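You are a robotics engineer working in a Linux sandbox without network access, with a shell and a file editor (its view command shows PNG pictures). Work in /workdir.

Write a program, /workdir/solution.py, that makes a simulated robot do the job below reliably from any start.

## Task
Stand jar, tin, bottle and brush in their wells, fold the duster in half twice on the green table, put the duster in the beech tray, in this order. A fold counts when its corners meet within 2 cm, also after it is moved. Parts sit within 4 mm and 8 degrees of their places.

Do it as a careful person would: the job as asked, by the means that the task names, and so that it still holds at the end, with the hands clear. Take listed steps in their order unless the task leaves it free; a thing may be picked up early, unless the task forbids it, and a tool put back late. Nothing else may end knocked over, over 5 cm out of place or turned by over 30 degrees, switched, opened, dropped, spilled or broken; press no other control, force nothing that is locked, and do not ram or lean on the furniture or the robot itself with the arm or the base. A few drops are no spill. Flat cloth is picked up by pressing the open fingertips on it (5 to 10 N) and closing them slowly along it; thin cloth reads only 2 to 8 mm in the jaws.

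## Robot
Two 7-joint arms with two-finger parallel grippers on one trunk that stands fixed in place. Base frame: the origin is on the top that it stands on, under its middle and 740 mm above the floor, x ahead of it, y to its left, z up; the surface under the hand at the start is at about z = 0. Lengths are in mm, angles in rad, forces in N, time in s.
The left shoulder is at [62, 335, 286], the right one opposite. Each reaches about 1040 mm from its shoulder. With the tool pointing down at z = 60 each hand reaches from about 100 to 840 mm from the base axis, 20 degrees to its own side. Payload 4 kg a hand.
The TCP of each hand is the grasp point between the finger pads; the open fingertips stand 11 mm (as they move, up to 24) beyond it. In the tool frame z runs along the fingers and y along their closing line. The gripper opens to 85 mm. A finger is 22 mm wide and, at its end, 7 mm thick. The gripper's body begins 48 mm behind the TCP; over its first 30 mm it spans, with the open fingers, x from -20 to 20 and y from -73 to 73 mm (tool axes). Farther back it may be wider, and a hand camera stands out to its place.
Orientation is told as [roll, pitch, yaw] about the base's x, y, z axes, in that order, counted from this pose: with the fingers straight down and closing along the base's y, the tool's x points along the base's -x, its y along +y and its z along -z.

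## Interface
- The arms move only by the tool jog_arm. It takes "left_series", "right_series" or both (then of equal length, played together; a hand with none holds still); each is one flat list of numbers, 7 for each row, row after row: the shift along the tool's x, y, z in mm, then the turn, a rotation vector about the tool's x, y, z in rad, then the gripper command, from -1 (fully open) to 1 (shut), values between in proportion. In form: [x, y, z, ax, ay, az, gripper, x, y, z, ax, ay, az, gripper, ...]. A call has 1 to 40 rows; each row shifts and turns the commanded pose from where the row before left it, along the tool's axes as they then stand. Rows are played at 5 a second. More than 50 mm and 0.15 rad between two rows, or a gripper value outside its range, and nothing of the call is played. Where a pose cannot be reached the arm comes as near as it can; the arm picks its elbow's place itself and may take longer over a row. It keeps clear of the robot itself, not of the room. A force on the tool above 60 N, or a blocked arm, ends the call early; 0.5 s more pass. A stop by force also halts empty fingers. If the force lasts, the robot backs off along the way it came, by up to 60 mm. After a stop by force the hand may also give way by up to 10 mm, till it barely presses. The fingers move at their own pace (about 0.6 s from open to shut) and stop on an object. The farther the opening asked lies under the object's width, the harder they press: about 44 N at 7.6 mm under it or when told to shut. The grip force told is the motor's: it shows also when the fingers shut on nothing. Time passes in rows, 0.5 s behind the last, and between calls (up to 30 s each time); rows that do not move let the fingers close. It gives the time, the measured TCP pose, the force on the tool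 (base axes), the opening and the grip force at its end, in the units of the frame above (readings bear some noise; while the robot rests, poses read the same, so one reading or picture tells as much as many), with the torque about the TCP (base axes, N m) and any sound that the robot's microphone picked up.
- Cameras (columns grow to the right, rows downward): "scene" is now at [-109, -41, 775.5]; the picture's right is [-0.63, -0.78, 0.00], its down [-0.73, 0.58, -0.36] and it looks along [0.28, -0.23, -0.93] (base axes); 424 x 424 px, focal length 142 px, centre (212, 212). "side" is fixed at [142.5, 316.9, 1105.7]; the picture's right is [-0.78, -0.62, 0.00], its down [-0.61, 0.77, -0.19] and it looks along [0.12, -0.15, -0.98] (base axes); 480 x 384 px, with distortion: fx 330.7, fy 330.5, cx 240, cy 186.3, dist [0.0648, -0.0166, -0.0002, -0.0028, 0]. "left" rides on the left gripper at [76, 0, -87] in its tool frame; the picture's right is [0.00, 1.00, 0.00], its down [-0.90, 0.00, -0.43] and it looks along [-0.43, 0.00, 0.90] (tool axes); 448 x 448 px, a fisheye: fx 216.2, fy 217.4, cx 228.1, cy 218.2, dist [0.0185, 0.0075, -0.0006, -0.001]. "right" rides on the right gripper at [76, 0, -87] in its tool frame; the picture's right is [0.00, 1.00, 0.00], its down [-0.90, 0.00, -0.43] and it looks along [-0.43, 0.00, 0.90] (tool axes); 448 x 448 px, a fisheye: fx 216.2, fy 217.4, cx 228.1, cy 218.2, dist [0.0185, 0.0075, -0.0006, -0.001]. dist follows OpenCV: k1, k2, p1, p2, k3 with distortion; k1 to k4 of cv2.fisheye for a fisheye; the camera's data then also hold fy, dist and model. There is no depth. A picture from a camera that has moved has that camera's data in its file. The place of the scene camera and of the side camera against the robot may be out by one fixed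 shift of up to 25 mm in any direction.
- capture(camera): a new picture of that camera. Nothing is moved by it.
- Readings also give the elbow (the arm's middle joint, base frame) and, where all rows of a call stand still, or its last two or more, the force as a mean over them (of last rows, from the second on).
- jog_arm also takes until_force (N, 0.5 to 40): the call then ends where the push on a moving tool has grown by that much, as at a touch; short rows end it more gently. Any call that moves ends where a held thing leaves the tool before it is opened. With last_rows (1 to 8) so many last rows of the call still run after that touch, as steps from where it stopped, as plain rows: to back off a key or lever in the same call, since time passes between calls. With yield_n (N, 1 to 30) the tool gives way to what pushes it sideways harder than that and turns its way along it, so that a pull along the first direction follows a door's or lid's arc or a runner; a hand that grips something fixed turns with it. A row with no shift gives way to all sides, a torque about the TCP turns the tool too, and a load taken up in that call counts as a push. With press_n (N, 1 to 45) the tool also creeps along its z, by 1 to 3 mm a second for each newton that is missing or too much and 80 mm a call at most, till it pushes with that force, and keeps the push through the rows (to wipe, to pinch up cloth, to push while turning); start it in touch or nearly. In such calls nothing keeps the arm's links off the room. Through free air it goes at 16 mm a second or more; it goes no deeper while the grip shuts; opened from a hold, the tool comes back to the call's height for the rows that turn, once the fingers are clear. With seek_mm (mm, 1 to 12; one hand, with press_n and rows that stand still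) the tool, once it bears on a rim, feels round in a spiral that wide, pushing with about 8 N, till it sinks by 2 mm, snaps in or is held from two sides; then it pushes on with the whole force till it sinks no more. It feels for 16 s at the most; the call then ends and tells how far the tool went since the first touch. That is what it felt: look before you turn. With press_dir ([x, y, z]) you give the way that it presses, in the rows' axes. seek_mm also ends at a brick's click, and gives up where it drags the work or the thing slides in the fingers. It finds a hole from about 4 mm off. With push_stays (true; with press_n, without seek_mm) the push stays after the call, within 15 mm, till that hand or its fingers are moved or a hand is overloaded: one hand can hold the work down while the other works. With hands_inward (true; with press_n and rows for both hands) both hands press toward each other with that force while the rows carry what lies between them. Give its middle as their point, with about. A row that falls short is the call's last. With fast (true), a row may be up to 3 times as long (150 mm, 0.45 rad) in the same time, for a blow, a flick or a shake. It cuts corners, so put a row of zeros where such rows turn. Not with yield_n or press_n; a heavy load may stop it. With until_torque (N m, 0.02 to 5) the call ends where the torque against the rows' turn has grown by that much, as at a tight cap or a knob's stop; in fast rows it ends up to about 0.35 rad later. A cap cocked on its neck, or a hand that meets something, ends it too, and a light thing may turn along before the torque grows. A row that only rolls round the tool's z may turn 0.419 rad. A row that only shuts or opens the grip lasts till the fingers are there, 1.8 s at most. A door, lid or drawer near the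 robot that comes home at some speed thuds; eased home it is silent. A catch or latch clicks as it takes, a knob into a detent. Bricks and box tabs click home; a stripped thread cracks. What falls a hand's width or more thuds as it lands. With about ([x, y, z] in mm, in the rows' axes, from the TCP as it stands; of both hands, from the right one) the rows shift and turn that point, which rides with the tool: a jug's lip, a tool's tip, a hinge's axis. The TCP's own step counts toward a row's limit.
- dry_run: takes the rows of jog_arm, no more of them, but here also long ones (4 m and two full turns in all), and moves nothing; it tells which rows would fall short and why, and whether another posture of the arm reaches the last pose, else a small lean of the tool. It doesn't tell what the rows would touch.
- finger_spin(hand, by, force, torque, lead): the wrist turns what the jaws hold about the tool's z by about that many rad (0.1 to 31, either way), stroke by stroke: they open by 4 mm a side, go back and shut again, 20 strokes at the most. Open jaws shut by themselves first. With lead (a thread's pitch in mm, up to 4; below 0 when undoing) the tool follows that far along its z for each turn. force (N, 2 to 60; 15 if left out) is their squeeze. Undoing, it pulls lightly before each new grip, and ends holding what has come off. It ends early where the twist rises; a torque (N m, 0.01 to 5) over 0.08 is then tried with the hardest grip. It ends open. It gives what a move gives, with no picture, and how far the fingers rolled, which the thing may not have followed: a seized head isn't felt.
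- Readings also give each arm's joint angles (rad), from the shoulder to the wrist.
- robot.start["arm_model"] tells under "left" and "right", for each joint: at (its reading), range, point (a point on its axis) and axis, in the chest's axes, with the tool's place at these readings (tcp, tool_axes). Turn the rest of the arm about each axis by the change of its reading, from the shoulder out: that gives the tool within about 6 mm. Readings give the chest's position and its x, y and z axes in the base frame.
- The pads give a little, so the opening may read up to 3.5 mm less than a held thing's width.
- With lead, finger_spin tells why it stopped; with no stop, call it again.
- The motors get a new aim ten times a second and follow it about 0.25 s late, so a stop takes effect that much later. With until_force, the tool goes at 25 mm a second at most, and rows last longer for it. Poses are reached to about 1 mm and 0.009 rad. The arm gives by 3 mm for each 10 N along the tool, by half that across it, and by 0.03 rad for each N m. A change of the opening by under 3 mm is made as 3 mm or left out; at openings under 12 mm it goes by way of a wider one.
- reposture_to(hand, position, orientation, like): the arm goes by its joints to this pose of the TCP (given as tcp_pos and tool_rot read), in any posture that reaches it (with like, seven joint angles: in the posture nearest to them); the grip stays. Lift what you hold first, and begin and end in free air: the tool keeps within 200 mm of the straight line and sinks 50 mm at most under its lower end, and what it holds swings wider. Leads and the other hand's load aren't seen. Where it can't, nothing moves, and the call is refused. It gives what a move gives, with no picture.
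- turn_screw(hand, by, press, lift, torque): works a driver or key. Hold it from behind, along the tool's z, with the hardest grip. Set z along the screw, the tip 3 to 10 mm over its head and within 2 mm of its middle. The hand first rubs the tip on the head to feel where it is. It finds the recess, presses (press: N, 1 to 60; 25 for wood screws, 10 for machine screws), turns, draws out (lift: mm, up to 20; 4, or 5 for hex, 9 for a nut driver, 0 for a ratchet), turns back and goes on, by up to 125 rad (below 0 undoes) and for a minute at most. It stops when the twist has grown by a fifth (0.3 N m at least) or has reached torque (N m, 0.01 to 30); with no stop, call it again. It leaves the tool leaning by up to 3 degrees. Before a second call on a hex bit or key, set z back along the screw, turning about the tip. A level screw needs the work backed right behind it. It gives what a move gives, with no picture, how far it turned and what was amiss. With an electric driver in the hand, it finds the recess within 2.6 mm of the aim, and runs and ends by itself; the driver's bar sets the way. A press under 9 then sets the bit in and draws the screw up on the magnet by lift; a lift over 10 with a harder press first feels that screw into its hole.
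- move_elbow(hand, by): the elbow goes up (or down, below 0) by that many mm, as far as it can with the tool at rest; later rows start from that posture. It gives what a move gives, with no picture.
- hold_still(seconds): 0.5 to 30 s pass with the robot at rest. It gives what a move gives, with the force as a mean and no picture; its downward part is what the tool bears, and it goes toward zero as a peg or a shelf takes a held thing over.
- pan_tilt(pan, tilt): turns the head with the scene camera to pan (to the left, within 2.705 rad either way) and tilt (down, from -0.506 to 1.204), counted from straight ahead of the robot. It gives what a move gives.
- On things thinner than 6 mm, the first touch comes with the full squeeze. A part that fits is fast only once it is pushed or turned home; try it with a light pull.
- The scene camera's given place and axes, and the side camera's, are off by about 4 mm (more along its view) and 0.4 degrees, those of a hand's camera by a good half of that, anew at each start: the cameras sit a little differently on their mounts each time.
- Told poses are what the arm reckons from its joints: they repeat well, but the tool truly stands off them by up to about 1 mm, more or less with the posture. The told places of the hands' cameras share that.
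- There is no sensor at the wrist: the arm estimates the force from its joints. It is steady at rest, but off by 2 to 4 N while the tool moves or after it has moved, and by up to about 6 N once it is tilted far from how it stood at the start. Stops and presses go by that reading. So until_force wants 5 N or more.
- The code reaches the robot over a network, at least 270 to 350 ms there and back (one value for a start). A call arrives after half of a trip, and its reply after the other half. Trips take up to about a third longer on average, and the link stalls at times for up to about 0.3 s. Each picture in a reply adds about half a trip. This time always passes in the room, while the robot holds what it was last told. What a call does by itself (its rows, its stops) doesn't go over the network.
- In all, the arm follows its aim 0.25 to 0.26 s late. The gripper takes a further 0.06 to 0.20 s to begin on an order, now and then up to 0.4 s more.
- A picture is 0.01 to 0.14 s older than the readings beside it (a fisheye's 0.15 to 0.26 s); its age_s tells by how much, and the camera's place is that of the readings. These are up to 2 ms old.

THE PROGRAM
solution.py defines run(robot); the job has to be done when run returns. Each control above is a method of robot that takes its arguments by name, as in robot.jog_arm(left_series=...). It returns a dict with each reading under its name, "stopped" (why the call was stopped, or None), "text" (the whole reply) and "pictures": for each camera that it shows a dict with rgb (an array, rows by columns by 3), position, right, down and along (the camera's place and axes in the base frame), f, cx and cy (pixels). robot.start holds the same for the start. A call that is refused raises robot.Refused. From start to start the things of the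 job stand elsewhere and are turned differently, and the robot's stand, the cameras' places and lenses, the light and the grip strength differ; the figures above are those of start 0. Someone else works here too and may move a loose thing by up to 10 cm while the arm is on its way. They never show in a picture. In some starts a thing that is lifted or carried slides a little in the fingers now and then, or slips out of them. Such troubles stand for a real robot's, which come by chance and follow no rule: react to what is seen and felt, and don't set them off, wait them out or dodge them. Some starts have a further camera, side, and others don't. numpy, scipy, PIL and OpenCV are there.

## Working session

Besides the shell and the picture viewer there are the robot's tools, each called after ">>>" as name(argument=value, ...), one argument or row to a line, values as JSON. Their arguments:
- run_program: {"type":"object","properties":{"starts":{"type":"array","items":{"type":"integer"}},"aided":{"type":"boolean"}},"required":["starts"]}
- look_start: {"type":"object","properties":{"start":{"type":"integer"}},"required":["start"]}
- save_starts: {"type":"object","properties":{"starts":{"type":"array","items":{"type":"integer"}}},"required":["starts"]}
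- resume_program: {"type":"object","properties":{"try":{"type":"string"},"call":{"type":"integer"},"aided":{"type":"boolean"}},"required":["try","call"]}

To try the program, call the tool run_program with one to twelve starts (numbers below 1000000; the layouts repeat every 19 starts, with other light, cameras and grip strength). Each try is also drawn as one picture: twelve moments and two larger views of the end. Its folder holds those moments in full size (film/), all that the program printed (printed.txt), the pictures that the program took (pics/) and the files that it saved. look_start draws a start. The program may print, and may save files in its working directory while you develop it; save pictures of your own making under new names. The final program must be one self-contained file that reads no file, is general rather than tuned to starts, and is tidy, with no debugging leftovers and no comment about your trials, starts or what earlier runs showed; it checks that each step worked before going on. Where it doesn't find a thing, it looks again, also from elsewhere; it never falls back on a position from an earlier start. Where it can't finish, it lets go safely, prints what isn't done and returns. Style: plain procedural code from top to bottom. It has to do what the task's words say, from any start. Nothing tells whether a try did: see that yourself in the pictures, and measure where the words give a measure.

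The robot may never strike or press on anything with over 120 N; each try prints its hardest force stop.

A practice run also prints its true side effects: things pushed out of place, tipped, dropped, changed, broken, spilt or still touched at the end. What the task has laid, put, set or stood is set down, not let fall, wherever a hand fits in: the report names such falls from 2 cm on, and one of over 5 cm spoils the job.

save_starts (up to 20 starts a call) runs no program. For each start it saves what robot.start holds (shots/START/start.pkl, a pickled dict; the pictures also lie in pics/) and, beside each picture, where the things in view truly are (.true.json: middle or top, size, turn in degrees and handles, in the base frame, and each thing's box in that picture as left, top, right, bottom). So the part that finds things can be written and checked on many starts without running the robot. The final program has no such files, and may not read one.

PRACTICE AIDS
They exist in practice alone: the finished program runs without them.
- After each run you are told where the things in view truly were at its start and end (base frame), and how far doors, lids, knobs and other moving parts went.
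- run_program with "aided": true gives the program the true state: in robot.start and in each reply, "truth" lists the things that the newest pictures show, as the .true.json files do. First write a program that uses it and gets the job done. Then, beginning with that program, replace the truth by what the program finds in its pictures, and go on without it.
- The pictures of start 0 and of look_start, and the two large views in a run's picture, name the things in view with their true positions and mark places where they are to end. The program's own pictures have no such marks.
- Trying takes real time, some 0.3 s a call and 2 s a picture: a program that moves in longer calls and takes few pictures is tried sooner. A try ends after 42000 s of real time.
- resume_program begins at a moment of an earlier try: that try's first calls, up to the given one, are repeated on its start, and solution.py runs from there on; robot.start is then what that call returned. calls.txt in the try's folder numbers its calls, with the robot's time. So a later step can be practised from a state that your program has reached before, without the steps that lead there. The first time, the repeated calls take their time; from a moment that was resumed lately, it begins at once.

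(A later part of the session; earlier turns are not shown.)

```bash
cd /workdir; ls; ls src dev; wc -l src/*; cat src/a_geometry.py src/b_model.py
```

```text
__pycache__
dev
log.txt
out
pics
runs
shots
solution.py
src
start0
dev:
base.py
brief.py
build.sh
cat.py
colours.py
corners.py
crops.py
e1.py
e10.py
e11.py
e12.py
e13.py
e14.py
e15.py
e16.py
e17.py
e18.py
e2.py
e3.py
e4.py
e5.py
e6.py
e7.py
e8.py
e9.py
harness.py
harness_old1.py
last.sh
lay.py
layouts.py
lib.py
mont.py
pinchdist.py
sights.py
sites.py
src_old1
sub.py
summ.py
t20.py
t21.py
t22.py
t4.py
t5.py
t6.py
t_survey.py
tile.py
v.sh
x1.py
x10.py
x11.py
x12.py
x13.py
x14.py
x15.py
x16.py
x17.py
x18.py
x19.py
x2.py
x20.py
x21.py
x22.py
x23.py
x3.py
x30.py
x31.py
x32.py
x4.py
x5.py
x6.py
x7.py
x8.py
x9.py
xc.py

src:
a_geometry.py
b_model.py
c_motion.py
d_vision.py
e_survey.py
f_items.py
g_duster_sight.py
h_duster_moves.py
i_duster.py
   107 src/a_geometry.py
   156 src/b_model.py
   214 src/c_motion.py
   209 src/d_vision.py
   260 src/e_survey.py
   315 src/f_items.py
   240 src/g_duster_sight.py
   324 src/h_duster_moves.py
   283 src/i_duster.py
  2108 total
"""Stand four things in their wells, fold the duster twice and lay it in the tray.

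Lengths are in mm, angles in rad, places in the robot's base frame.
A pose is a pair: the TCP and the matrix of the tool's axes.
"""
import itertools
import math

import cv2
import numpy as np
from scipy import ndimage
from scipy.optimize import least_squares, minimize
from scipy.spatial.transform import Rotation

HANDS = ("left", "right")
OTHER = {"left": "right", "right": "left"}
SIDE = {"left": 1, "right": -1}
UP = np.array([0.0, 0.0, 1.0])
TOOL_DOWN = np.diag([-1.0, 1.0, -1.0])

# The robot: shoulders, the lengths of upper arm, forearm and hand, and balls (x, y, z, radius) that cover the head's mast.
SHOULDER = {"left": np.array([60.0, 330.0, 286.0]), "right": np.array([60.0, -330.0, 286.0])}
UPPER_ARM, FOREARM, HAND = 420.8, 314.3, 309.5
MAST = np.array([[0, 0, 20, 54], [45, 0, 90, 42], [0, 0, 80, 48], [-55, 0, 90, 42], [-110, 0, 100, 48], [-100, 0, 750, 80]]
                + [[8 - 0.19 * z, 0, z, 32] for z in range(140, 700, 40)])
CAMERA_AT = np.array([76.0, 0.0, -87.0])
NO_LOAD = np.zeros((0, 3))

# What the program knows while it runs: the robot's state and the things that it has found.
arm = {}
scene = {}


class Trouble(Exception):
    """A step did not work."""


# ---------------------------------------------------------------- geometry

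def norm(v):
    return np.linalg.norm(v, axis=-1)


def unit(v):
    v = np.asarray(v, float)
    return v / (norm(v)[..., None] + 1e-12)


def at_height(p, z=0.0):
    """The points p, set to the height z."""
    p = np.asarray(p, float)
    return np.concatenate([p[..., :2], np.zeros_like(p[..., :1]) + np.asarray(z)[..., None]], -1)


def heading(angle):
    """The level unit vector at this angle from the base's x."""
    return np.stack([np.cos(angle), np.sin(angle), np.zeros_like(angle, float)], -1)


def angle_of(v):
    return np.arctan2(v[..., 1], v[..., 0])


def across(v):
    """v turned a quarter turn to the left."""
    return np.cross(UP, v)


def wrap(angle):
    return (angle + np.pi) % (2 * np.pi) - np.pi


def turn(vector):
    """The matrices of these rotation vectors."""
    vector = np.asarray(vector, float)
    return Rotation.from_rotvec(vector.reshape(-1, 3)).as_matrix().reshape(vector.shape + (3,))


def turn_between(a, b):
    """The rotation vector, in a's axes, that takes the axes a to the axes b."""
    return Rotation.from_matrix(a.T @ b).as_rotvec()


def tool_axes(facing, lean=(0.0, 0.0, 0.0)):
    """Tool axes with the camera toward the angle `facing` and the wrist leaning along the level vector `lean`."""
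    x = heading(np.asarray(facing, float))
    upright = np.stack([x, -across(x), np.zeros_like(x) - UP], -1)
    return turn(across(np.asarray(lean, float))) @ upright


def tip_length(opening):
    """How far the fingertips stand beyond the TCP."""
    return 24.0 - 13.0 * (opening / 85.0) ** 2.3


def tip_pose(tips, axes, opening=0.0):
    """The pose that brings the point between the fingertips to `tips`."""
    return tips - axes[..., 2] * tip_length(opening), axes


def box_distance(points, box):
    """The level distance of points from a box (middle, angle, length, width); below 0 inside."""
    middle, angle, length, width = box
    offset = np.asarray(points)[..., :2] - middle[:2]
    along = np.abs(offset @ heading(angle)[:2]) - length / 2
    beside = np.abs(offset @ across(heading(angle))[:2]) - width / 2
    return np.hypot(np.maximum(along, 0), np.maximum(beside, 0)) + np.minimum(np.maximum(along, beside), 0)


# ---------------------------------------------------------------- the arms' shape and reach

def elbow_and_wrist(hand, pose):
    """Where elbow and wrist stand at this pose when the elbow is up."""
    position, axes = pose
    wrist = position - HAND * axes[..., 2]
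    span = np.clip(norm(wrist - SHOULDER[hand]), 150.0, UPPER_ARM + FOREARM - 0.1)[..., None]
    toward = unit(wrist - SHOULDER[hand])
    along = (UPPER_ARM ** 2 - FOREARM ** 2 + span ** 2) / (2 * span)
    upward = unit(UP - toward * toward[..., 2:])
    return SHOULDER[hand] + toward * along + upward * np.sqrt(np.maximum(UPPER_ARM ** 2 - along ** 2, 0)), wrist


def joint_angles(hand, pose):
    """The seven joint angles at this pose when the elbow is up."""
    elbow, wrist = elbow_and_wrist(hand, pose)
    bearing = angle_of(wrist - SHOULDER[hand])
    outward = heading(bearing)
    upper, fore = elbow - SHOULDER[hand], unit(wrist - elbow)
    lift = np.arctan2(np.sum(upper * outward, -1), upper[..., 2])
    slope = np.arctan2(np.sum(fore * outward, -1), fore[..., 2]) % (2 * np.pi)
    frame = np.stack([np.cross(across(outward), fore), across(outward), fore], -2)
    local = frame @ (pose[1] * [-1, -1, 1])
    bend = np.arccos(np.clip(local[..., 2, 2], -1, 1))
    twist = np.arctan2(local[..., 1, 2], local[..., 0, 2])
    roll = np.arctan2(local[..., 2, 1], -local[..., 2, 0])
    back = np.abs(twist) > np.pi / 2
    twist, bend, roll = wrap(twist + np.pi * back), np.where(back, -bend, bend), wrap(roll + np.pi * back)
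    side = SIDE[hand]
    return np.stack([-side * bearing, lift, 0 * lift, slope - lift, side * twist, bend, side * roll], -1)


def strain(hand, pose):
    """0 for a pose that the arm holds with ease, 1 and more for one that it should not try."""
    position, axes = pose
    elbow, wrist = elbow_and_wrist(hand, pose)
    span = norm(wrist - SHOULDER[hand])
    bearing = angle_of(wrist - SHOULDER[hand])
    bend = np.arccos(np.clip(np.sum(unit(wrist - elbow) * axes[..., 2], -1), -1, 1))
    spin = np.abs(wrap(facing_of(axes) - bearing))
    limits = [(span - 670) / 52, (310 - span) / 52, (bend - 1.65) / 0.3, (spin - 2.2) / 0.55,
              (np.abs(bearing) - 2.0) / 0.5, (200 - norm((wrist - SHOULDER[hand])[..., :2])) / 70,
              (160 - norm((position - SHOULDER[hand])[..., :2])) / 45]
    return np.maximum(np.max(limits, axis=0), 0) ** 2


def lean_of(axes):
    """The level vector along which the wrist leans, as long as the lean's angle."""
    back = -axes[..., 2]
    return unit(at_height(back)) * np.arccos(np.clip(back[..., 2:], -1, 1))


def facing_of(axes):
    """The angle toward which the camera would stand if the tool did not lean."""
    back, x = -axes[..., 2], axes[..., 0]
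    return angle_of(x - back * x[..., 2:] / (1 + back[..., 2:]))


def arm_balls(hand, pose):
    """Balls that cover the arm at this pose: their middles and radii."""
    position, axes = pose
    elbow, wrist = elbow_and_wrist(hand, pose)
    shoulder = SHOULDER[hand] + 0 * wrist
    links = [shoulder - UP * z for z in (240, 160, 80)]
    links += [shoulder + (elbow - shoulder) * s for s in np.linspace(0, 1, 6)]
    links += [elbow + (wrist - elbow) * s for s in (0.25, 0.5, 0.75, 1)]
    parts = np.array([[0, 0, -245, 46], [0, 0, -180, 42], [0, 0, -120, 40], [80, 0, -101, 22], [62, 25, -155, 26],
                      [62, -25, -155, 26], [-40, 0, -101, 24], [0, 44, -62, 28], [0, -44, -62, 28], [0, 0, 0, 24]], float)
    middles = np.concatenate([np.stack(links, -2), in_base(pose, parts[:, :3])], -2)
    return middles, np.concatenate([np.full(len(links), 50.0), parts[:, 3]])


def in_base(pose, points):
    """Points of the tool's frame in the base frame."""
    return pose[0][..., None, :] + points @ np.swapaxes(pose[1], -1, -2)


def distances(these, those):
    """The distance of each of these points from each of those."""
    squares = np.sum(these ** 2, -1)[..., :, None] + np.sum(those ** 2, -1)[..., None, :]
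    return np.sqrt(np.maximum(squares - 2 * these @ np.swapaxes(those, -1, -2), 0))


def ball_gaps(hand, pose, other_pose):
    """The gap between each ball of this arm and each ball of the other one."""
    mine, my_radii = arm_balls(hand, pose)
    theirs, their_radii = arm_balls(OTHER[hand], other_pose)
    return distances(mine, theirs) - my_radii[:, None] - their_radii


def arm_gap(hand, pose, other_pose):
    """The least gap between this arm and the other one."""
    return ball_gaps(hand, pose, other_pose).min((-1, -2))


def room_gap(hand, pose):
    """The least gap between the arm and the mast, its own foot, or the room beyond the table's back and ends."""
    middles, radii = arm_balls(hand, pose)
    middle, angle, length, width = scene["table"]
    front = -across(heading(angle))
    gaps = [np.min(distances(middles, MAST[:, :3]) - MAST[:, 3], -1) - radii,
            (middles - middle) @ front + width / 2 + 30 - radii,
            length / 2 + 280 - np.abs((middles - middle) @ heading(angle)) - radii]
    own = norm((middles[..., 13:, :] - SHOULDER[hand])[..., :2]) - 50 - radii[13:]
    return np.minimum(np.min(gaps, axis=(0, -1)), np.min(own, -1))


def feet_gap(points):
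    """The level distance of points from the feet of the arms and of the mast."""
    return np.min([norm((points - foot)[..., :2]) - 55 for foot in (*SHOULDER.values(), MAST[0, :3], MAST[3, :3])], 0)


def hand_hull(opening):
    """Points all over the outside of the hand, in the tool's frame; the fingertips come first."""
    half, tip = opening / 2, tip_length(opening)
    outline = [(half, tip, 11), (half + 7, tip, 11), (half + 8, tip - 18, 11), (half + 13, tip - 35, 14),
               (half + 30, tip - 45, 17), (half / 2 + 52, -52, 17), (72, -78, 17), (half, tip - 35, 17),
               (20, -48, 20), (0, -48, 20), (38, -105, 20)]
    points = [(x * a, y * b, z) for y, z, x in outline for a in (-1, 1) for b in (-1, 1)]
    parts = [(65, 12, -84), (98, 12, -96), (88, 12, -120), (55, 16, -82), (-56, 18, -82), (-56, 18, -121),
             (82, 46, -138), (82, 46, -172), (40, 46, -138)]
    points += [(x, y * b, z) for x, y, z in parts for b in (-1, 0, 1)]
    points += [(46 * math.cos(a), 46 * math.sin(a), z) for a in np.arange(8) * np.pi / 4 for z in (-150, -200, -250)]
    return np.array(points, float)


def things_gap(points, leave_out=()):
    """The least gap between these points and the things on the table."""
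    gap = np.full(points.shape[:-1], 300.0)
    for name, (box, height) in scene["solids"].items():
        if name not in leave_out:
            level, above = box_distance(points, box), points[..., 2] - height
            if name == "tray":
                level = np.maximum(level, -5 - level)
            outside = np.hypot(np.maximum(level, 0), np.maximum(above, 0))
            gap = np.minimum(gap, outside + np.minimum(np.maximum(level, above), 0))
    return gap.min(-1)


def tight(gap, least, ample):
    """0 for an ample gap, 1 and more for one that is too small."""
    return np.maximum((ample - gap) / (ample - least), 0) ** 2


def missed_cost(hand, pose):
    """A cost for poses like those that the arm has failed to reach."""
    return sum(3 * np.exp(-(norm(pose[0] - position) / 70) ** 2 - 2 * np.sum((pose[1] - axes) ** 2, (-1, -2)))
               for position, axes in arm.get((hand, "missed"), []))


def pose_cost(hand, pose):
    """How hard a pose is for one arm while the other is parked; from 1 on it should not be tried."""
    return (strain(hand, pose) + tight(room_gap(hand, pose), 15, 60) + missed_cost(hand, pose)
            + tight(arm_gap(hand, pose, scene["park"][OTHER[hand]]), 25, 80))
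```

```bash
cd /workdir; cat src/c_motion.py src/h_duster_moves.py
```

```text
# ---------------------------------------------------------------- motion

def note(reply):
    """Keep the readings of a reply."""
    arm["readings"] = reply
    for hand in HANDS:
        axes = Rotation.from_euler("xyz", reply[hand + "_tool_rot"]).as_matrix() @ TOOL_DOWN
        arm[hand, "pose"] = np.array(reply[hand + "_tcp_pos"], float), axes
    return reply


def pose_of(hand):
    return arm[hand, "pose"]


def aim_of(hand):
    """The pose from which the next row counts: it differs from the true one while the hand presses."""
    return arm.get((hand, "aim"), pose_of(hand))


def opening_of(hand):
    return arm["readings"][hand + "_opening"]


def shifted(pose, shift):
    return pose[0] + shift, pose[1]


def rows_along(paths, openings, step):
    """Cut the hands' paths into rows of equal number."""
    rows = {hand: [] for hand in paths}
    now = {hand: aim_of(hand) + (arm[hand, "opening"],) for hand in paths}
    for index in range(len(next(iter(paths.values())))):
        goal = {hand: tuple(paths[hand][index]) + (openings[hand][index],) for hand in paths}
        turns = {hand: turn_between(now[hand][1], goal[hand][1]) for hand in paths}
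        count = max(max(1, math.ceil(norm(goal[hand][0] - now[hand][0]) / step), math.ceil(norm(turns[hand]) / 0.14))
                    for hand in paths)
        for hand in paths:
            for part in range(count):
                axes = now[hand][1] @ turn(turns[hand] * part / count)
                opening = now[hand][2] + (goal[hand][2] - now[hand][2]) * (part + 1) / count
                rows[hand].append([*((goal[hand][0] - now[hand][0]) / count @ axes), *(turns[hand] / count),
                                   np.clip(1 - opening / 42.5, -1, 1)])
        now = goal
    return rows


def jog(paths, openings=None, step=45.0, pressing=False, **options):
    """Take the hands through their lists of poses together. Tells whether they got to the end."""
    if openings is None:
        openings = {hand: [arm[hand, "opening"]] * len(paths[hand]) for hand in paths}
    rows = rows_along(paths, openings, step)
    arrived = True
    for first in range(0, len(next(iter(rows.values()))), 40):
        series = {hand + "_series": [float(v) for row in rows[hand][first:first + 40] for v in row] for hand in rows}
        reply = note(arm["robot"].jog_arm(**series, **options))
        for hand in rows:
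            arm[hand, "opening"] = 42.5 * (1 - series[hand + "_series"][-1])
            arm.pop((hand, "aim"), None)
        if reply["stopped"] or "out of reach" in reply["text"]:
            arrived = False
            break
    if arrived and pressing:
        for hand in paths:
            arm[hand, "aim"] = tuple(paths[hand][-1])
    return arrived


def move(hand, *poses, opening=None, **options):
    """Take one hand through these poses in straight lines."""
    opening = arm[hand, "opening"] if opening is None else opening
    arm[hand, "opening"] = opening
    return jog({hand: poses}, **options)


def set_opening(hand, opening, rows=1):
    """Open or shut a hand where it stands."""
    return move(hand, *[aim_of(hand)] * rows, opening=opening)


def to_polar(hand, pose):
    """A pose as seen from the arm's foot: bearing, radius, height, lean outward and sideways, spin."""
    offset = at_height(pose[0] - SHOULDER[hand])
    bearing, lean = angle_of(offset), lean_of(pose[1])
    return np.array([bearing, norm(offset), pose[0][2], lean @ heading(bearing), lean @ across(heading(bearing)),
                     wrap(facing_of(pose[1]) - bearing)])


def from_polar(hand, polar):
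    bearing, radius, height, outward, sideways, spin = np.moveaxis(np.asarray(polar, float), -1, 0)
    way = heading(bearing)
    lean = way * outward[..., None] + across(way) * sideways[..., None]
    return at_height(SHOULDER[hand] + way * radius[..., None], height), tool_axes(bearing + spin, lean)


def polar_ends(hand, goal):
    """The present pose and the goal in polar terms, with the spins counted as the wrist joint counts them."""
    start, end = to_polar(hand, aim_of(hand)), to_polar(hand, goal)
    present = -SIDE[hand] * arm["readings"][hand + "_joint angles"][6]
    start[5] = present + wrap(start[5] - present)
    wrist_bearing = angle_of(elbow_and_wrist(hand, goal)[1] - SHOULDER[hand])
    wanted = wrap(facing_of(goal[1]) - wrist_bearing)
    end[5] = wanted + wrap(end[5] - wanted)
    return start, end


def polar_path(hand, stations):
    """Poses along curves round the arm's foot through these polar stations."""
    polars = []
    for a, b in zip(stations, stations[1:]):
        positions, axes = from_polar(hand, np.linspace(a, b, 11))
        length = max(norm(np.diff(positions, axis=0)).max() / 44,
                     max(norm(turn_between(p, q)) for p, q in zip(axes, axes[1:])) / 0.135)
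        polars += list(np.linspace(a, b, 1 + max(1, math.ceil(10 * length)))[1:])
    return from_polar(hand, np.array(polars))


def way_to(hand, goal, opening, lowest):
    """Poses along a low way to the goal that keeps the hand, and what it holds, clear of everything."""
    start, end = polar_ends(hand, goal)
    hull = np.concatenate([hand_hull(arm[hand, "opening"] if opening is None else opening), arm[hand, "load"]])
    ways = []
    for floor in (lowest, lowest + 25, lowest + 50, lowest + 80, lowest + 120):
        first, last = (np.r_[s[:2], max(s[2], floor), s[3:]] for s in (start, end))
        for radius, rise in ((None, 0), (300, 0), (400, 0), (520, 0), (300, 120), (400, 120), (520, 120)):
            between = [first + (last - first) * s for s in (0.2, 0.8) if radius]
            stations = [first, *(np.r_[s[0], radius, s[2] + rise, s[3:]] for s in between), last]
            path = polar_path(hand, [first] + stations)
            points = in_base(path, hull)
            cost = np.max(strain(hand, path) + tight(room_gap(hand, path), 15, 60)
                          + tight(arm_gap(hand, path, pose_of(OTHER[hand])), 25, 80)
                          + 3 * tight(np.minimum(things_gap(points), points[..., 2].min(-1)), 5, 16))
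            ways.append((max(cost, 0.4) + 0.2 * bool(radius) + floor / 1000, stations))
            if cost < 0.4:
                break
    stations = min(ways, key=lambda way: way[0])[1]
    return zip(*polar_path(hand, [start] + [s for s in stations if norm(s - start) > 0 and norm(s - end) > 0] + [end]))


def travel(hand, goal, opening=None, lowest=150.0, step=45.0):
    """Swing a hand to a pose. If a joint is at its end, sort the joints out and go on."""
    for attempt in range(3):
        if attempt or wrist_is_flipped(hand):
            sort_joints(hand)
        if move(hand, *way_to(hand, goal, opening, lowest), opening=opening, step=step):
            raise_elbow(hand, 130)
            return
        if arm["readings"]["stopped"]:
            break
    arm[hand, "missed"].append(goal)
    raise Trouble(f"the {hand} hand did not get there: {arm['readings']['stopped'] or 'out of reach'}")


def wrist_is_flipped(hand):
    twist, bend = arm["readings"][hand + "_joint angles"][4:6]
    return abs(twist) > 2.1 and bend < -0.3


def sort_joints(hand):
    """Bring the arm back to its usual posture, at a high pose with the wrist nearly straight, where that takes little room."""
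    present = to_polar(hand, pose_of(hand))
    polars = np.array([[present[0] + swing, radius, 300, -lean, 0, np.clip(present[5], -1, 1)]
                       for swing in (0, -0.4, 0.4, -0.8, 0.8) for radius in range(380, 601, 20) for lean in np.arange(0.3, 1.2, 0.05)])
    poses = from_polar(hand, polars)
    costs = (strain(hand, poses) + tight(room_gap(hand, poses), 60, 150) + 4 * np.abs(joint_angles(hand, poses)[:, 5] - 0.25)
             + tight(arm_gap(hand, poses, pose_of(OTHER[hand])), 60, 150) + 0.2 * np.abs(polars[:, 0] - present[0]))
    pose = from_polar(hand, polars[np.argmin(costs)])
    move(hand, *way_to(hand, pose, None, 250.0))
    print("sort", hand, arm["readings"][hand + "_joint angles"])  # DEBUG
    reposture(hand, pose)
    print("sorted", hand, arm["readings"][hand + "_joint angles"])  # DEBUG


def raise_elbow(hand, slack):
    """Bring the elbow back up if it has swung aside by more than `slack`."""
    stray = elbow_and_wrist(hand, pose_of(hand))[0] - arm["readings"][hand + "_elbow"]
    if norm(stray) > slack and stray[2] > 6:
        note(arm["robot"].move_elbow(hand=hand, by=float(stray[2])))


def reposture(hand, goal):
    """Go to a pose in free air by the joints, ending with the elbow up."""
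    angles = Rotation.from_matrix(goal[1] @ TOOL_DOWN).as_euler("xyz")
    try:
        note(arm["robot"].reposture_to(hand=hand, position=goal[0].tolist(), orientation=angles.tolist(),
                                       like=joint_angles(hand, goal).tolist()))
    except arm["robot"].Refused as refusal:
        raise Trouble(f"the {hand} hand cannot get there: {refusal}") from refusal
    arm.pop((hand, "aim"), None)


def choose_parks():
    """Give each arm a high pose on its own side that is out of the other's way."""
    scene["park"] = {}
    for hand in HANDS:
        bearings = SIDE[hand] * np.arange(1.6, -0.1, -0.1)
        poses = from_polar(hand, [[bearing, 300, 330, 0, 0, 0] for bearing in bearings])
        gaps = room_gap(hand, poses)
        best = int(np.argmax(gaps >= min(100, gaps.max())))
        scene["park"][hand] = poses[0][best], poses[1][best]


def park(hand):
    if norm(pose_of(hand)[0] - scene["park"][hand][0]) > 20:
        travel(hand, scene["park"][hand])
        raise_elbow(hand, 70)


def go(hand, goal, **options):
    """Travel to a pose with the other arm parked."""
    park(OTHER[hand])
    travel(hand, goal, **options)


# ---------------------------------------------------------------- handling the duster

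PINCH_OPENING, WIDE_OPENING = 38.0, 80.0
DICE = np.random.default_rng(0)
LEANS = np.arange(-1.2, 1.21, 0.1)
# The way of the fingertips when hanging cloth is laid down: the share of the run still to go, and of the hanging length.
LAY_CURVE = np.array([(1.0, 1.15), (0.88, 1.03), (0.61, 0.83), (0.33, 0.47), (0.1, 0.17), (0.0, 0.0)])


def reaching(hand, tips, facing, lean, way):
    """The poses with shut fingertips at `tips` that lean by `lean`, and along `way` as far as reach demands."""
    leans = lean[..., None, :] + way[..., None, :] * LEANS[:, None]
    costs = (strain(hand, tip_pose(tips[..., None, :], tool_axes(facing[..., None], leans))) + 0.4 * LEANS ** 2
             + 9 * (norm(leans) > 0.72 + tips[..., 2:] / 600))
    return tip_pose(tips, tool_axes(facing, lean + way * LEANS[np.argmin(costs, -1)][..., None]))


def holding(hand, tips, facing, lean=np.zeros(3)):
    """The poses that hold cloth at `tips`."""
    return reaching(hand, tips, facing + 0 * tips[..., 0], lean, unit(at_height(tips - SHOULDER[hand])))


def pinching(hand, tips, facing, lean=np.zeros(3)):
    """The poses that pinch cloth under `tips`: they lean only so that both fingertips stay level."""
    return reaching(hand, at_height(tips, ground(tips)), facing, lean, heading(facing))


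def tips_of(pose):
    return pose[0] + pose[1][..., 2] * tip_length(0.0)


def over(pose, height, opening):
    """A pinching pose with the fingers this far open and their lowest edges this much higher."""
    return tip_pose(tips_of(pose) + UP * (height + 11 * abs(pose[1][2, 0])), pose[1], opening)


def hand_cost(hand, poses):
    """How hard these poses are for one arm near the cloth; from 1 on they should not be tried."""
    points = in_base(poses, hand_hull(PINCH_OPENING)[::3])
    return (strain(hand, poses) + tight(room_gap(hand, poses), 10, 50) + 0.3 * norm(lean_of(poses[1])) ** 2
            + 0.02 * wrap(facing_of(poses[1]) - angle_of(poses[0] - SHOULDER[hand])) ** 2 + missed_cost(hand, poses)
            + tight(things_gap(points, ("duster", "board")), 8, 30)
            + tight(things_gap(points, set(scene["solids"]) - {"board"}), -1, 2))


def solo_cost(hand, poses):
    """The same while the other arm is parked."""
    return hand_cost(hand, poses) + tight(arm_gap(hand, poses, scene["park"][OTHER[hand]]), 25, 80)


def pair_cost(poses):
    """The same for both arms together. The hands may come closer to each other than the links, whose places are less sure."""
    gaps = ball_gaps("left", poses["left"], poses["right"])
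    links = np.minimum(gaps[..., :11, :].min((-1, -2)), gaps[..., :11].min((-1, -2)))
    return np.maximum(*(hand_cost(hand, poses[hand]) for hand in HANDS)) + tight(gaps.min((-1, -2)), -2, 25) + tight(links, 20, 90)


def footing_cost(poses):
    """How badly the open fingertips stand at these poses: both should be on the table, and at one height."""
    tips = tips_of(poses)[..., None, :] + poses[1][..., None, :, 1] * np.array([-26, 0, 26])[:, None]
    heights = np.array([ground(tips, margin) for margin in (-10, 10)])
    return np.ptp(heights, axis=(0, -1)) / 6 + tight(-box_distance(tips, scene["table"]).max(-1), 0, 10)


def reach_cost(hand, points):
    """A rough and quick measure of how hard it is for a hand to work at these points."""
    offset = at_height(points - SHOULDER[hand])
    return tight(norm(offset), 170, 330) + tight(-norm(offset), -860, -620) + tight(SIDE[hand] * angle_of(offset), -1.55, -1.2)


def lying_cost(points):
    """How bad it is for cloth to lie at these points."""
    tall = np.min([box_distance(points, scene["solids"][name][0]) for name in ("holder", "tray")], 0)
    costs = (tight(tall, 0, 35) + tight(feet_gap(points), -5, 30) + 0.5 * tight(-box_distance(points, scene["table"]), -15, 35)
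             + 0.6 * np.minimum(tight(box_distance(points, scene["solids"]["board"][0]), -10, 20), 1.5))
    return costs.max(-1) + costs.mean(-1)


def lanes(length, width, hands):
    """Free lanes in reach of the hands: the middles of their front ends, their directions and their costs."""
    ends = grid(scene["table"][0], 750, 20).reshape(-1, 3)
    ends = ends[(ends[:, 0] > 0) & (lying_cost(ends[:, None]) < 2.5) & (np.max([reach_cost(hand, ends) for hand in hands], 0) < 1.5)]
    back, aside = (a.ravel()[:, None] for a in np.meshgrid(np.linspace(-HEM, length, 9), np.linspace(-width / 2, width / 2, 7)))
    ways = heading(scene["table"][1] + np.arange(36) * np.pi / 18)
    costs = np.array([lying_cost(ends[:, None] - way * back + across(way) * aside) for way in ways])
    return np.broadcast_to(ends, costs.shape + (3,)), np.broadcast_to(ways[:, None], costs.shape + (3,)), costs


def best_lanes(ends, ways, costs, each=5):
    """Keep a few cheap lanes of each direction that lie apart from each other."""
    rows, costs, kept = np.arange(len(costs)), costs.copy(), []
    for _ in range(each):
        columns = np.argmin(costs, 1)
        kept.append((ends[rows, columns], ways[rows, columns], costs[rows, columns]))
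        costs[norm(ends - ends[rows, columns, None]) < 35] = np.inf
    ends, ways, costs = (np.concatenate(part) for part in zip(*kept))
    good = costs < costs.min() + 3
    return ends[good], ways[good], costs[good]


def laying_tips(ends, ways, hang, run):
    """The stations of the fingertips on the lanes."""
    return at_height(ends[..., None, :] - ways[..., None, :] * run * LAY_CURVE[:, :1], np.maximum(hang * LAY_CURVE[:, 1], 11.0))


def holds(hand):
    return arm[hand, "opening"] < 1 and opening_of(hand) > 0.5


def step_aside(poses):
    """One hand is to wait aside while the other swings between its pose and its park. Gives that hand and where it waits."""
    ring = heading(np.arange(12) * np.pi / 6)
    shifts = np.concatenate([np.zeros((1, 3))] + [ring * far + UP * rise for far in (50, 100, 160) for rise in (0, 120)])
    options = []
    for hand in HANDS:
        other = OTHER[hand]
        sweep = from_polar(other, np.linspace(to_polar(other, poses[other]), to_polar(other, scene["park"][other]), 12))
        steps = shifted(poses[hand], shifts[:, None] * np.array([0.25, 0.6, 1.0])[:, None])
        steps = steps[0], np.broadcast_to(steps[1], steps[0].shape + (3,))
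        costs = (pair_cost({hand: steps, other: poses[other]}).max(-1) + norm(shifts) / 400
                 + tight(arm_gap(hand, (steps[0][:, -1:], steps[1][:, -1:]), sweep).min(-1), 20, 110))
        options.append((costs.min(), hand, shifted(poses[hand], shifts[np.argmin(costs)])))
    return min(options, key=lambda option: option[0])[1:]


def approach(poses, opening):
    """Bring one hand, or both, to these poses over the cloth."""
    if len(poses) == 1:
        (hand, pose), = poses.items()
        go(hand, pose, opening=opening)
        return
    hand, wait = step_aside(poses)
    for each, pose in ((hand, wait), (OTHER[hand], poses[OTHER[hand]])):
        (go if each == hand else travel)(each, pose, opening=opening)
        raise_elbow(each, 40)
    if not move(hand, poses[hand]):
        arm[hand, "missed"].append(poses[hand])
        raise Trouble("the hands cannot come so close to each other")


def part_hands():
    """Take two hands that have worked together out of each other's way."""
    hand, wait = step_aside({hand: pose_of(hand) for hand in HANDS})
    move(hand, wait)
    park(OTHER[hand])


def pinch(poses, width=PINCH_OPENING, depth=1.0):
    """Press the open fingertips on the cloth at these poses, shut them slowly and lift a little."""
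    approach({hand: over(pose, 90, width) for hand, pose in poses.items()}, width)
    jog({hand: [over(pose, 30, width)] for hand, pose in poses.items()})
    levels = dict.fromkeys(poses, -depth)
    if not jog({hand: [over(pose, -depth, width)] for hand, pose in poses.items()}, pressing=True, until_force=16):
        for hand, pose in poses.items():
            if not move(hand, over(pose, -depth, width), until_force=6) and not arm["readings"]["stopped"]:
                arm[hand, "missed"].append(pose)
                raise Trouble(f"the {hand} hand cannot reach the duster there")
            levels[hand] = max(pose_of(hand)[0][2] - over(pose, 0, width)[0][2] - 2, -depth)
    print("pressed", levels, [arm["readings"][hand + "_contact_force"][2] for hand in poses])  # DEBUG
    openings = [*np.arange(width, 0, -7.5), 0.0, 0.0, 0.0]
    jog({hand: [over(pose, levels[hand] + 0.6 * (1 - opening / width), opening) for opening in openings] for hand, pose in poses.items()},
        dict.fromkeys(poses, openings), pressing=True)
    arm["shut"] = [opening_of(hand) for hand in poses]  # DEBUG
    jog({hand: [over(pose, levels[hand] + height, 0.0) for height in (4, 8, 25)] for hand, pose in poses.items()})
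    print("lifted", [opening_of(hand) for hand in poses])  # DEBUG
    arm["lifted"] = [opening_of(hand) for hand in poses]  # DEBUG
    for hand in poses:
        if not holds(hand):
            raise Trouble(f"the {hand} hand has not caught the duster")


def carry(paths, step):
    """Take the cloth through the hands' poses. If one of two hands loses it, the other goes on."""
    for _ in range(3):
        jog({hand: list(zip(*path)) for hand, path in paths.items()}, step=step)
        if not any(holds(hand) for hand in paths):
            raise Trouble("the duster has slipped out of the fingers")
        misses = np.max([norm(path[0] - pose_of(hand)[0]) for hand, path in paths.items()], 0)
        if misses[-1] < 12:
            return
        print("carry", arm["readings"]["stopped"], misses.round())  # DEBUG
        ahead = min(np.argmin(misses) + 1, len(misses) - 1)
        if not arm["readings"]["stopped"]:
            for hand, path in paths.items():
                arm[hand, "missed"] += [(path[0][ahead], path[1][ahead])] * (f"{hand} hand out of reach" in arm["readings"]["text"])
        paths = {hand: (path[0][ahead:], path[1][ahead:]) for hand, path in paths.items()}


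def let_go(hands, opening=30.0, ahead=np.zeros(3)):
    """Set the cloth down, open the fingers and draw them out of it, upward and a little ahead."""
    for _ in hands:
        heights = {hand: tips_of(pose_of(hand))[2] - ground(tips_of(pose_of(hand))) for hand in hands}
        if max(heights.values()) > 20:
            jog({hand: [shifted(pose_of(hand), UP * min(14 - heights[hand], 0))] for hand in hands}, until_force=8)
    for hand in hands:
        arm[hand, "opening"] = opening
    jog({hand: [shifted(pose_of(hand), UP * rise + ahead * min(rise, 40)) for rise in (0, 0, 0, 8, 28, 60, 110)] for hand in hands})
    if len(hands) == 2:
        part_hands()


def expect_duster(middle):
    scene["solids"]["duster"] = (at_height(middle), 0.0, 250.0, 250.0), 60.0


def carry_alone(hand, body, path, height, step):
    """Peel the pinched cloth off the table toward its body, swing it over to a lane and lay it along the path."""
    shares = np.array([0.0, 0.2, 0.5, 0.8, 1.0])
    start = tips_of(pose_of(hand))
    carry({hand: holding(hand, at_height(start + (body - start) * shares[:, None], np.linspace(start[2], height, 5)),
                         facing_of(pose_of(hand)[1]))}, step)
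    above_lane = holding(hand, at_height(tips_of(path)[0], height), facing_of(path[1][0]))
    travel(hand, above_lane, lowest=min(above_lane[0][2], pose_of(hand)[0][2]), step=step + 10)
    carry({hand: path}, step)


def pair_takes(points, inwards):
    """The ways to pinch at two points, from which the directions `inwards` lead toward each other.

    Each is: its cost, the index of the left hand's point, the hands' spins against those directions,
    how far the wrists lean apart, and the poses.
    """
    takes = []
    close = norm(points[0] - points[1]).min() < 230
    for first, apart in itertools.product((0, 1), (0.0, 0.2) if close else (0.0,)):
        choices = [[(spin, pinching(hand, points[index], angle_of(inwards[index]) + spin, -apart * inwards[index])) for spin in (0, np.pi)]
                   for hand, index in zip(HANDS, (first, 1 - first))]
        for left, right in itertools.product(*choices):
            poses = {"left": left[1], "right": right[1]}
            cost = pair_cost(poses) + sum(footing_cost(pose) for pose in poses.values()) + apart
            takes.append((cost, first, (left[0], right[0]), apart, poses))
    return takes


def line_cost(middles, ways, span):
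    """How hard it is to pinch at both ends of these lines."""
    points = middles - ways * span / 2, middles + ways * span / 2
    return np.min([take[0] for take in pair_takes(points, (ways, -ways))], 0)


def pair_lanes(style, next_cost):
    """Good lanes for both hands to lay the cloth on in this style, with what it costs to go on from there."""
    ends, ways, costs = lanes(max(0.88 * style["run"], style["hang"]), style["width"], HANDS)
    for back in (0, 0.88 * style["run"]):
        sides = [ends - ways * back + across(ways) * sign * style["span"] / 2 for sign in (1, -1)]
        costs = costs + np.minimum(*(reach_cost("left", a) + reach_cost("right", b) for a, b in (sides, sides[::-1]))) / 2
    ends, ways, costs = best_lanes(ends, ways, costs + norm(ends - scene["solids"]["duster"][0][0]) / 3000)
    return ends, ways, costs + next_cost(ends, ways)


def plan_pair(points, inwards, body, style, lanes_found):
    """Plan to lift the cloth at two points, stretch it and lay it on one of the lanes.

    The cloth on the side `body` of the points is to trail behind them.
    """
    span, hang = style["span"], style["hang"]
    ends, ways, costs = lanes_found
    best = {"cost": np.inf}
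    lay = laying_tips(ends, ways, hang, style["run"])
    shares = np.linspace(0, 1, 6)[:-1, None]
    lead = ways[:, None] * style["lead"] * np.r_[0 * shares, 1 - LAY_CURVE[:, :1]]
    top = at_height(np.mean(points, 0) + unit(body) * style["draw"], lay[0, 0, 2])
    arch = UP * 90 * (norm(lay[:, :1] - top) > 200)[..., None] * (shares > 0)
    middles = np.concatenate([top + (lay[:, :1] - top) * shares + arch, lay], 1)
    for take_cost, first, spins, apart, poses in sorted(pair_takes(points, inwards), key=lambda take: take[0])[:4]:
        if take_cost > 4 or take_cost + costs.min() > best["cost"]:
            break
        line = unit(points[first] - points[1 - first])
        swings = wrap(angle_of(across(ways) * np.sign(across(line) @ body)) - angle_of(line))
        lines = heading(angle_of(line) + swings[:, None] * np.r_[shares[:, 0], np.ones(len(LAY_CURVE))])
        paths = {hand: holding(hand, middles + lines * SIDE[hand] * span / 2, angle_of(-lines * SIDE[hand]) + spin,
                               lines * SIDE[hand] * (apart + 0.1 * (span < 170)) + lead) for hand, spin in zip(HANDS, spins)}
        hem = (middles - UP * hang)[:, :5, None] + lines[:, :5, None] * np.linspace(-0.5, 0.5, 7)[:, None] * style["width"]
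        total = (take_cost + costs + 1.5 * pair_cost(paths).max(-1) + 0.1 * np.abs(swings)
                 + sum(np.sum((lean_of(path[1][:, -1]) - lead[:, -1]) * ways, -1) ** 2 for path in paths.values())
                 + np.max(tight(things_gap(hem, ("duster", "board", "tray")), 0, 25) + tight(feet_gap(hem).min(-1), -10, 30), -1))
        index = np.argmin(total)
        if total[index] < best["cost"]:
            best = dict(style, cost=total[index], take=poses, middle=ends[index] - ways[index] * hang / 2, way=ways[index],
                        lines=lines[index], paths={hand: (path[0][index], path[1][index]) for hand, path in paths.items()})
    return best


def span_of(poses):
    return norm(tips_of(poses["left"]) - tips_of(poses["right"]))


def lift_and_lay(plan):
    """Pinch with both hands, lift the cloth until it hangs, stretch it until it is taut, and lay it on its lane."""
    def stations(first, last, span):
        slack = plan["lines"][first:last] * (plan["span"] - span) / 2
        return {hand: (path[0][first:last] - SIDE[hand] * slack, path[1][first:last]) for hand, path in plan["paths"].items()}

    print("pair", round(plan["cost"], 2), round(plan["span"]), [tips_of(plan["take"][hand]).round().tolist() for hand in HANDS], "->",  # DEBUG
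          [tips_of(plan["paths"][hand])[-1].round().tolist() for hand in HANDS], plan["way"].round(2))  # DEBUG
    arm["plan"] = plan  # DEBUG
    pinch(plan["take"], plan["opening"])
    span = min(span_of(plan["take"]), plan["span"])
    carry(stations(0, 1, span), plan["step"])
    if span < plan["span"] - 5:
        jog({hand: list(zip(*path)) for hand, path in stations(0, 1, plan["span"]).items()}, until_force=5)
        span = span_of({hand: pose_of(hand) for hand in HANDS}) - 6 * bool(arm["readings"]["stopped"])
        print("taut", round(span), arm["readings"]["stopped"])  # DEBUG
    carry(stations(1, 6, span), plan["step"])
    carry(stations(6, None, span), 22)
    expect_duster(plan["middle"])
    let_go(HANDS, plan["release"], plan["way"] * max(plan["lead"], 0))


def smooth(edge, outward, height):
    """Wipe with the open fingertips across a fold, from the cloth to its edge, so that it lies flat."""
    options = [(hand, pinching(hand, edge - outward * 22, angle_of(outward) + spin)) for hand in HANDS for spin in (0, np.pi)]
    costs = [solo_cost(hand, pose) + footing_cost(pose) + norm(pose[0] - pose_of(hand)[0]) / 3000 for hand, pose in options]
    hand, pose = options[np.argmin(costs)]
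    print("smooth", hand, round(min(costs), 2))  # DEBUG
    if min(costs) > 2:
        return
    approach({hand: over(pose, 60, WIDE_OPENING)}, WIDE_OPENING)
    move(hand, over(pose, height + 22, WIDE_OPENING))
    end = shifted(pose, outward * 20)
    move(hand, over(pose, height + 5, WIDE_OPENING), over(end, height, WIDE_OPENING), over(end, height + 22, WIDE_OPENING), step=5.0)
    move(hand, over(end, 110, WIDE_OPENING))
```

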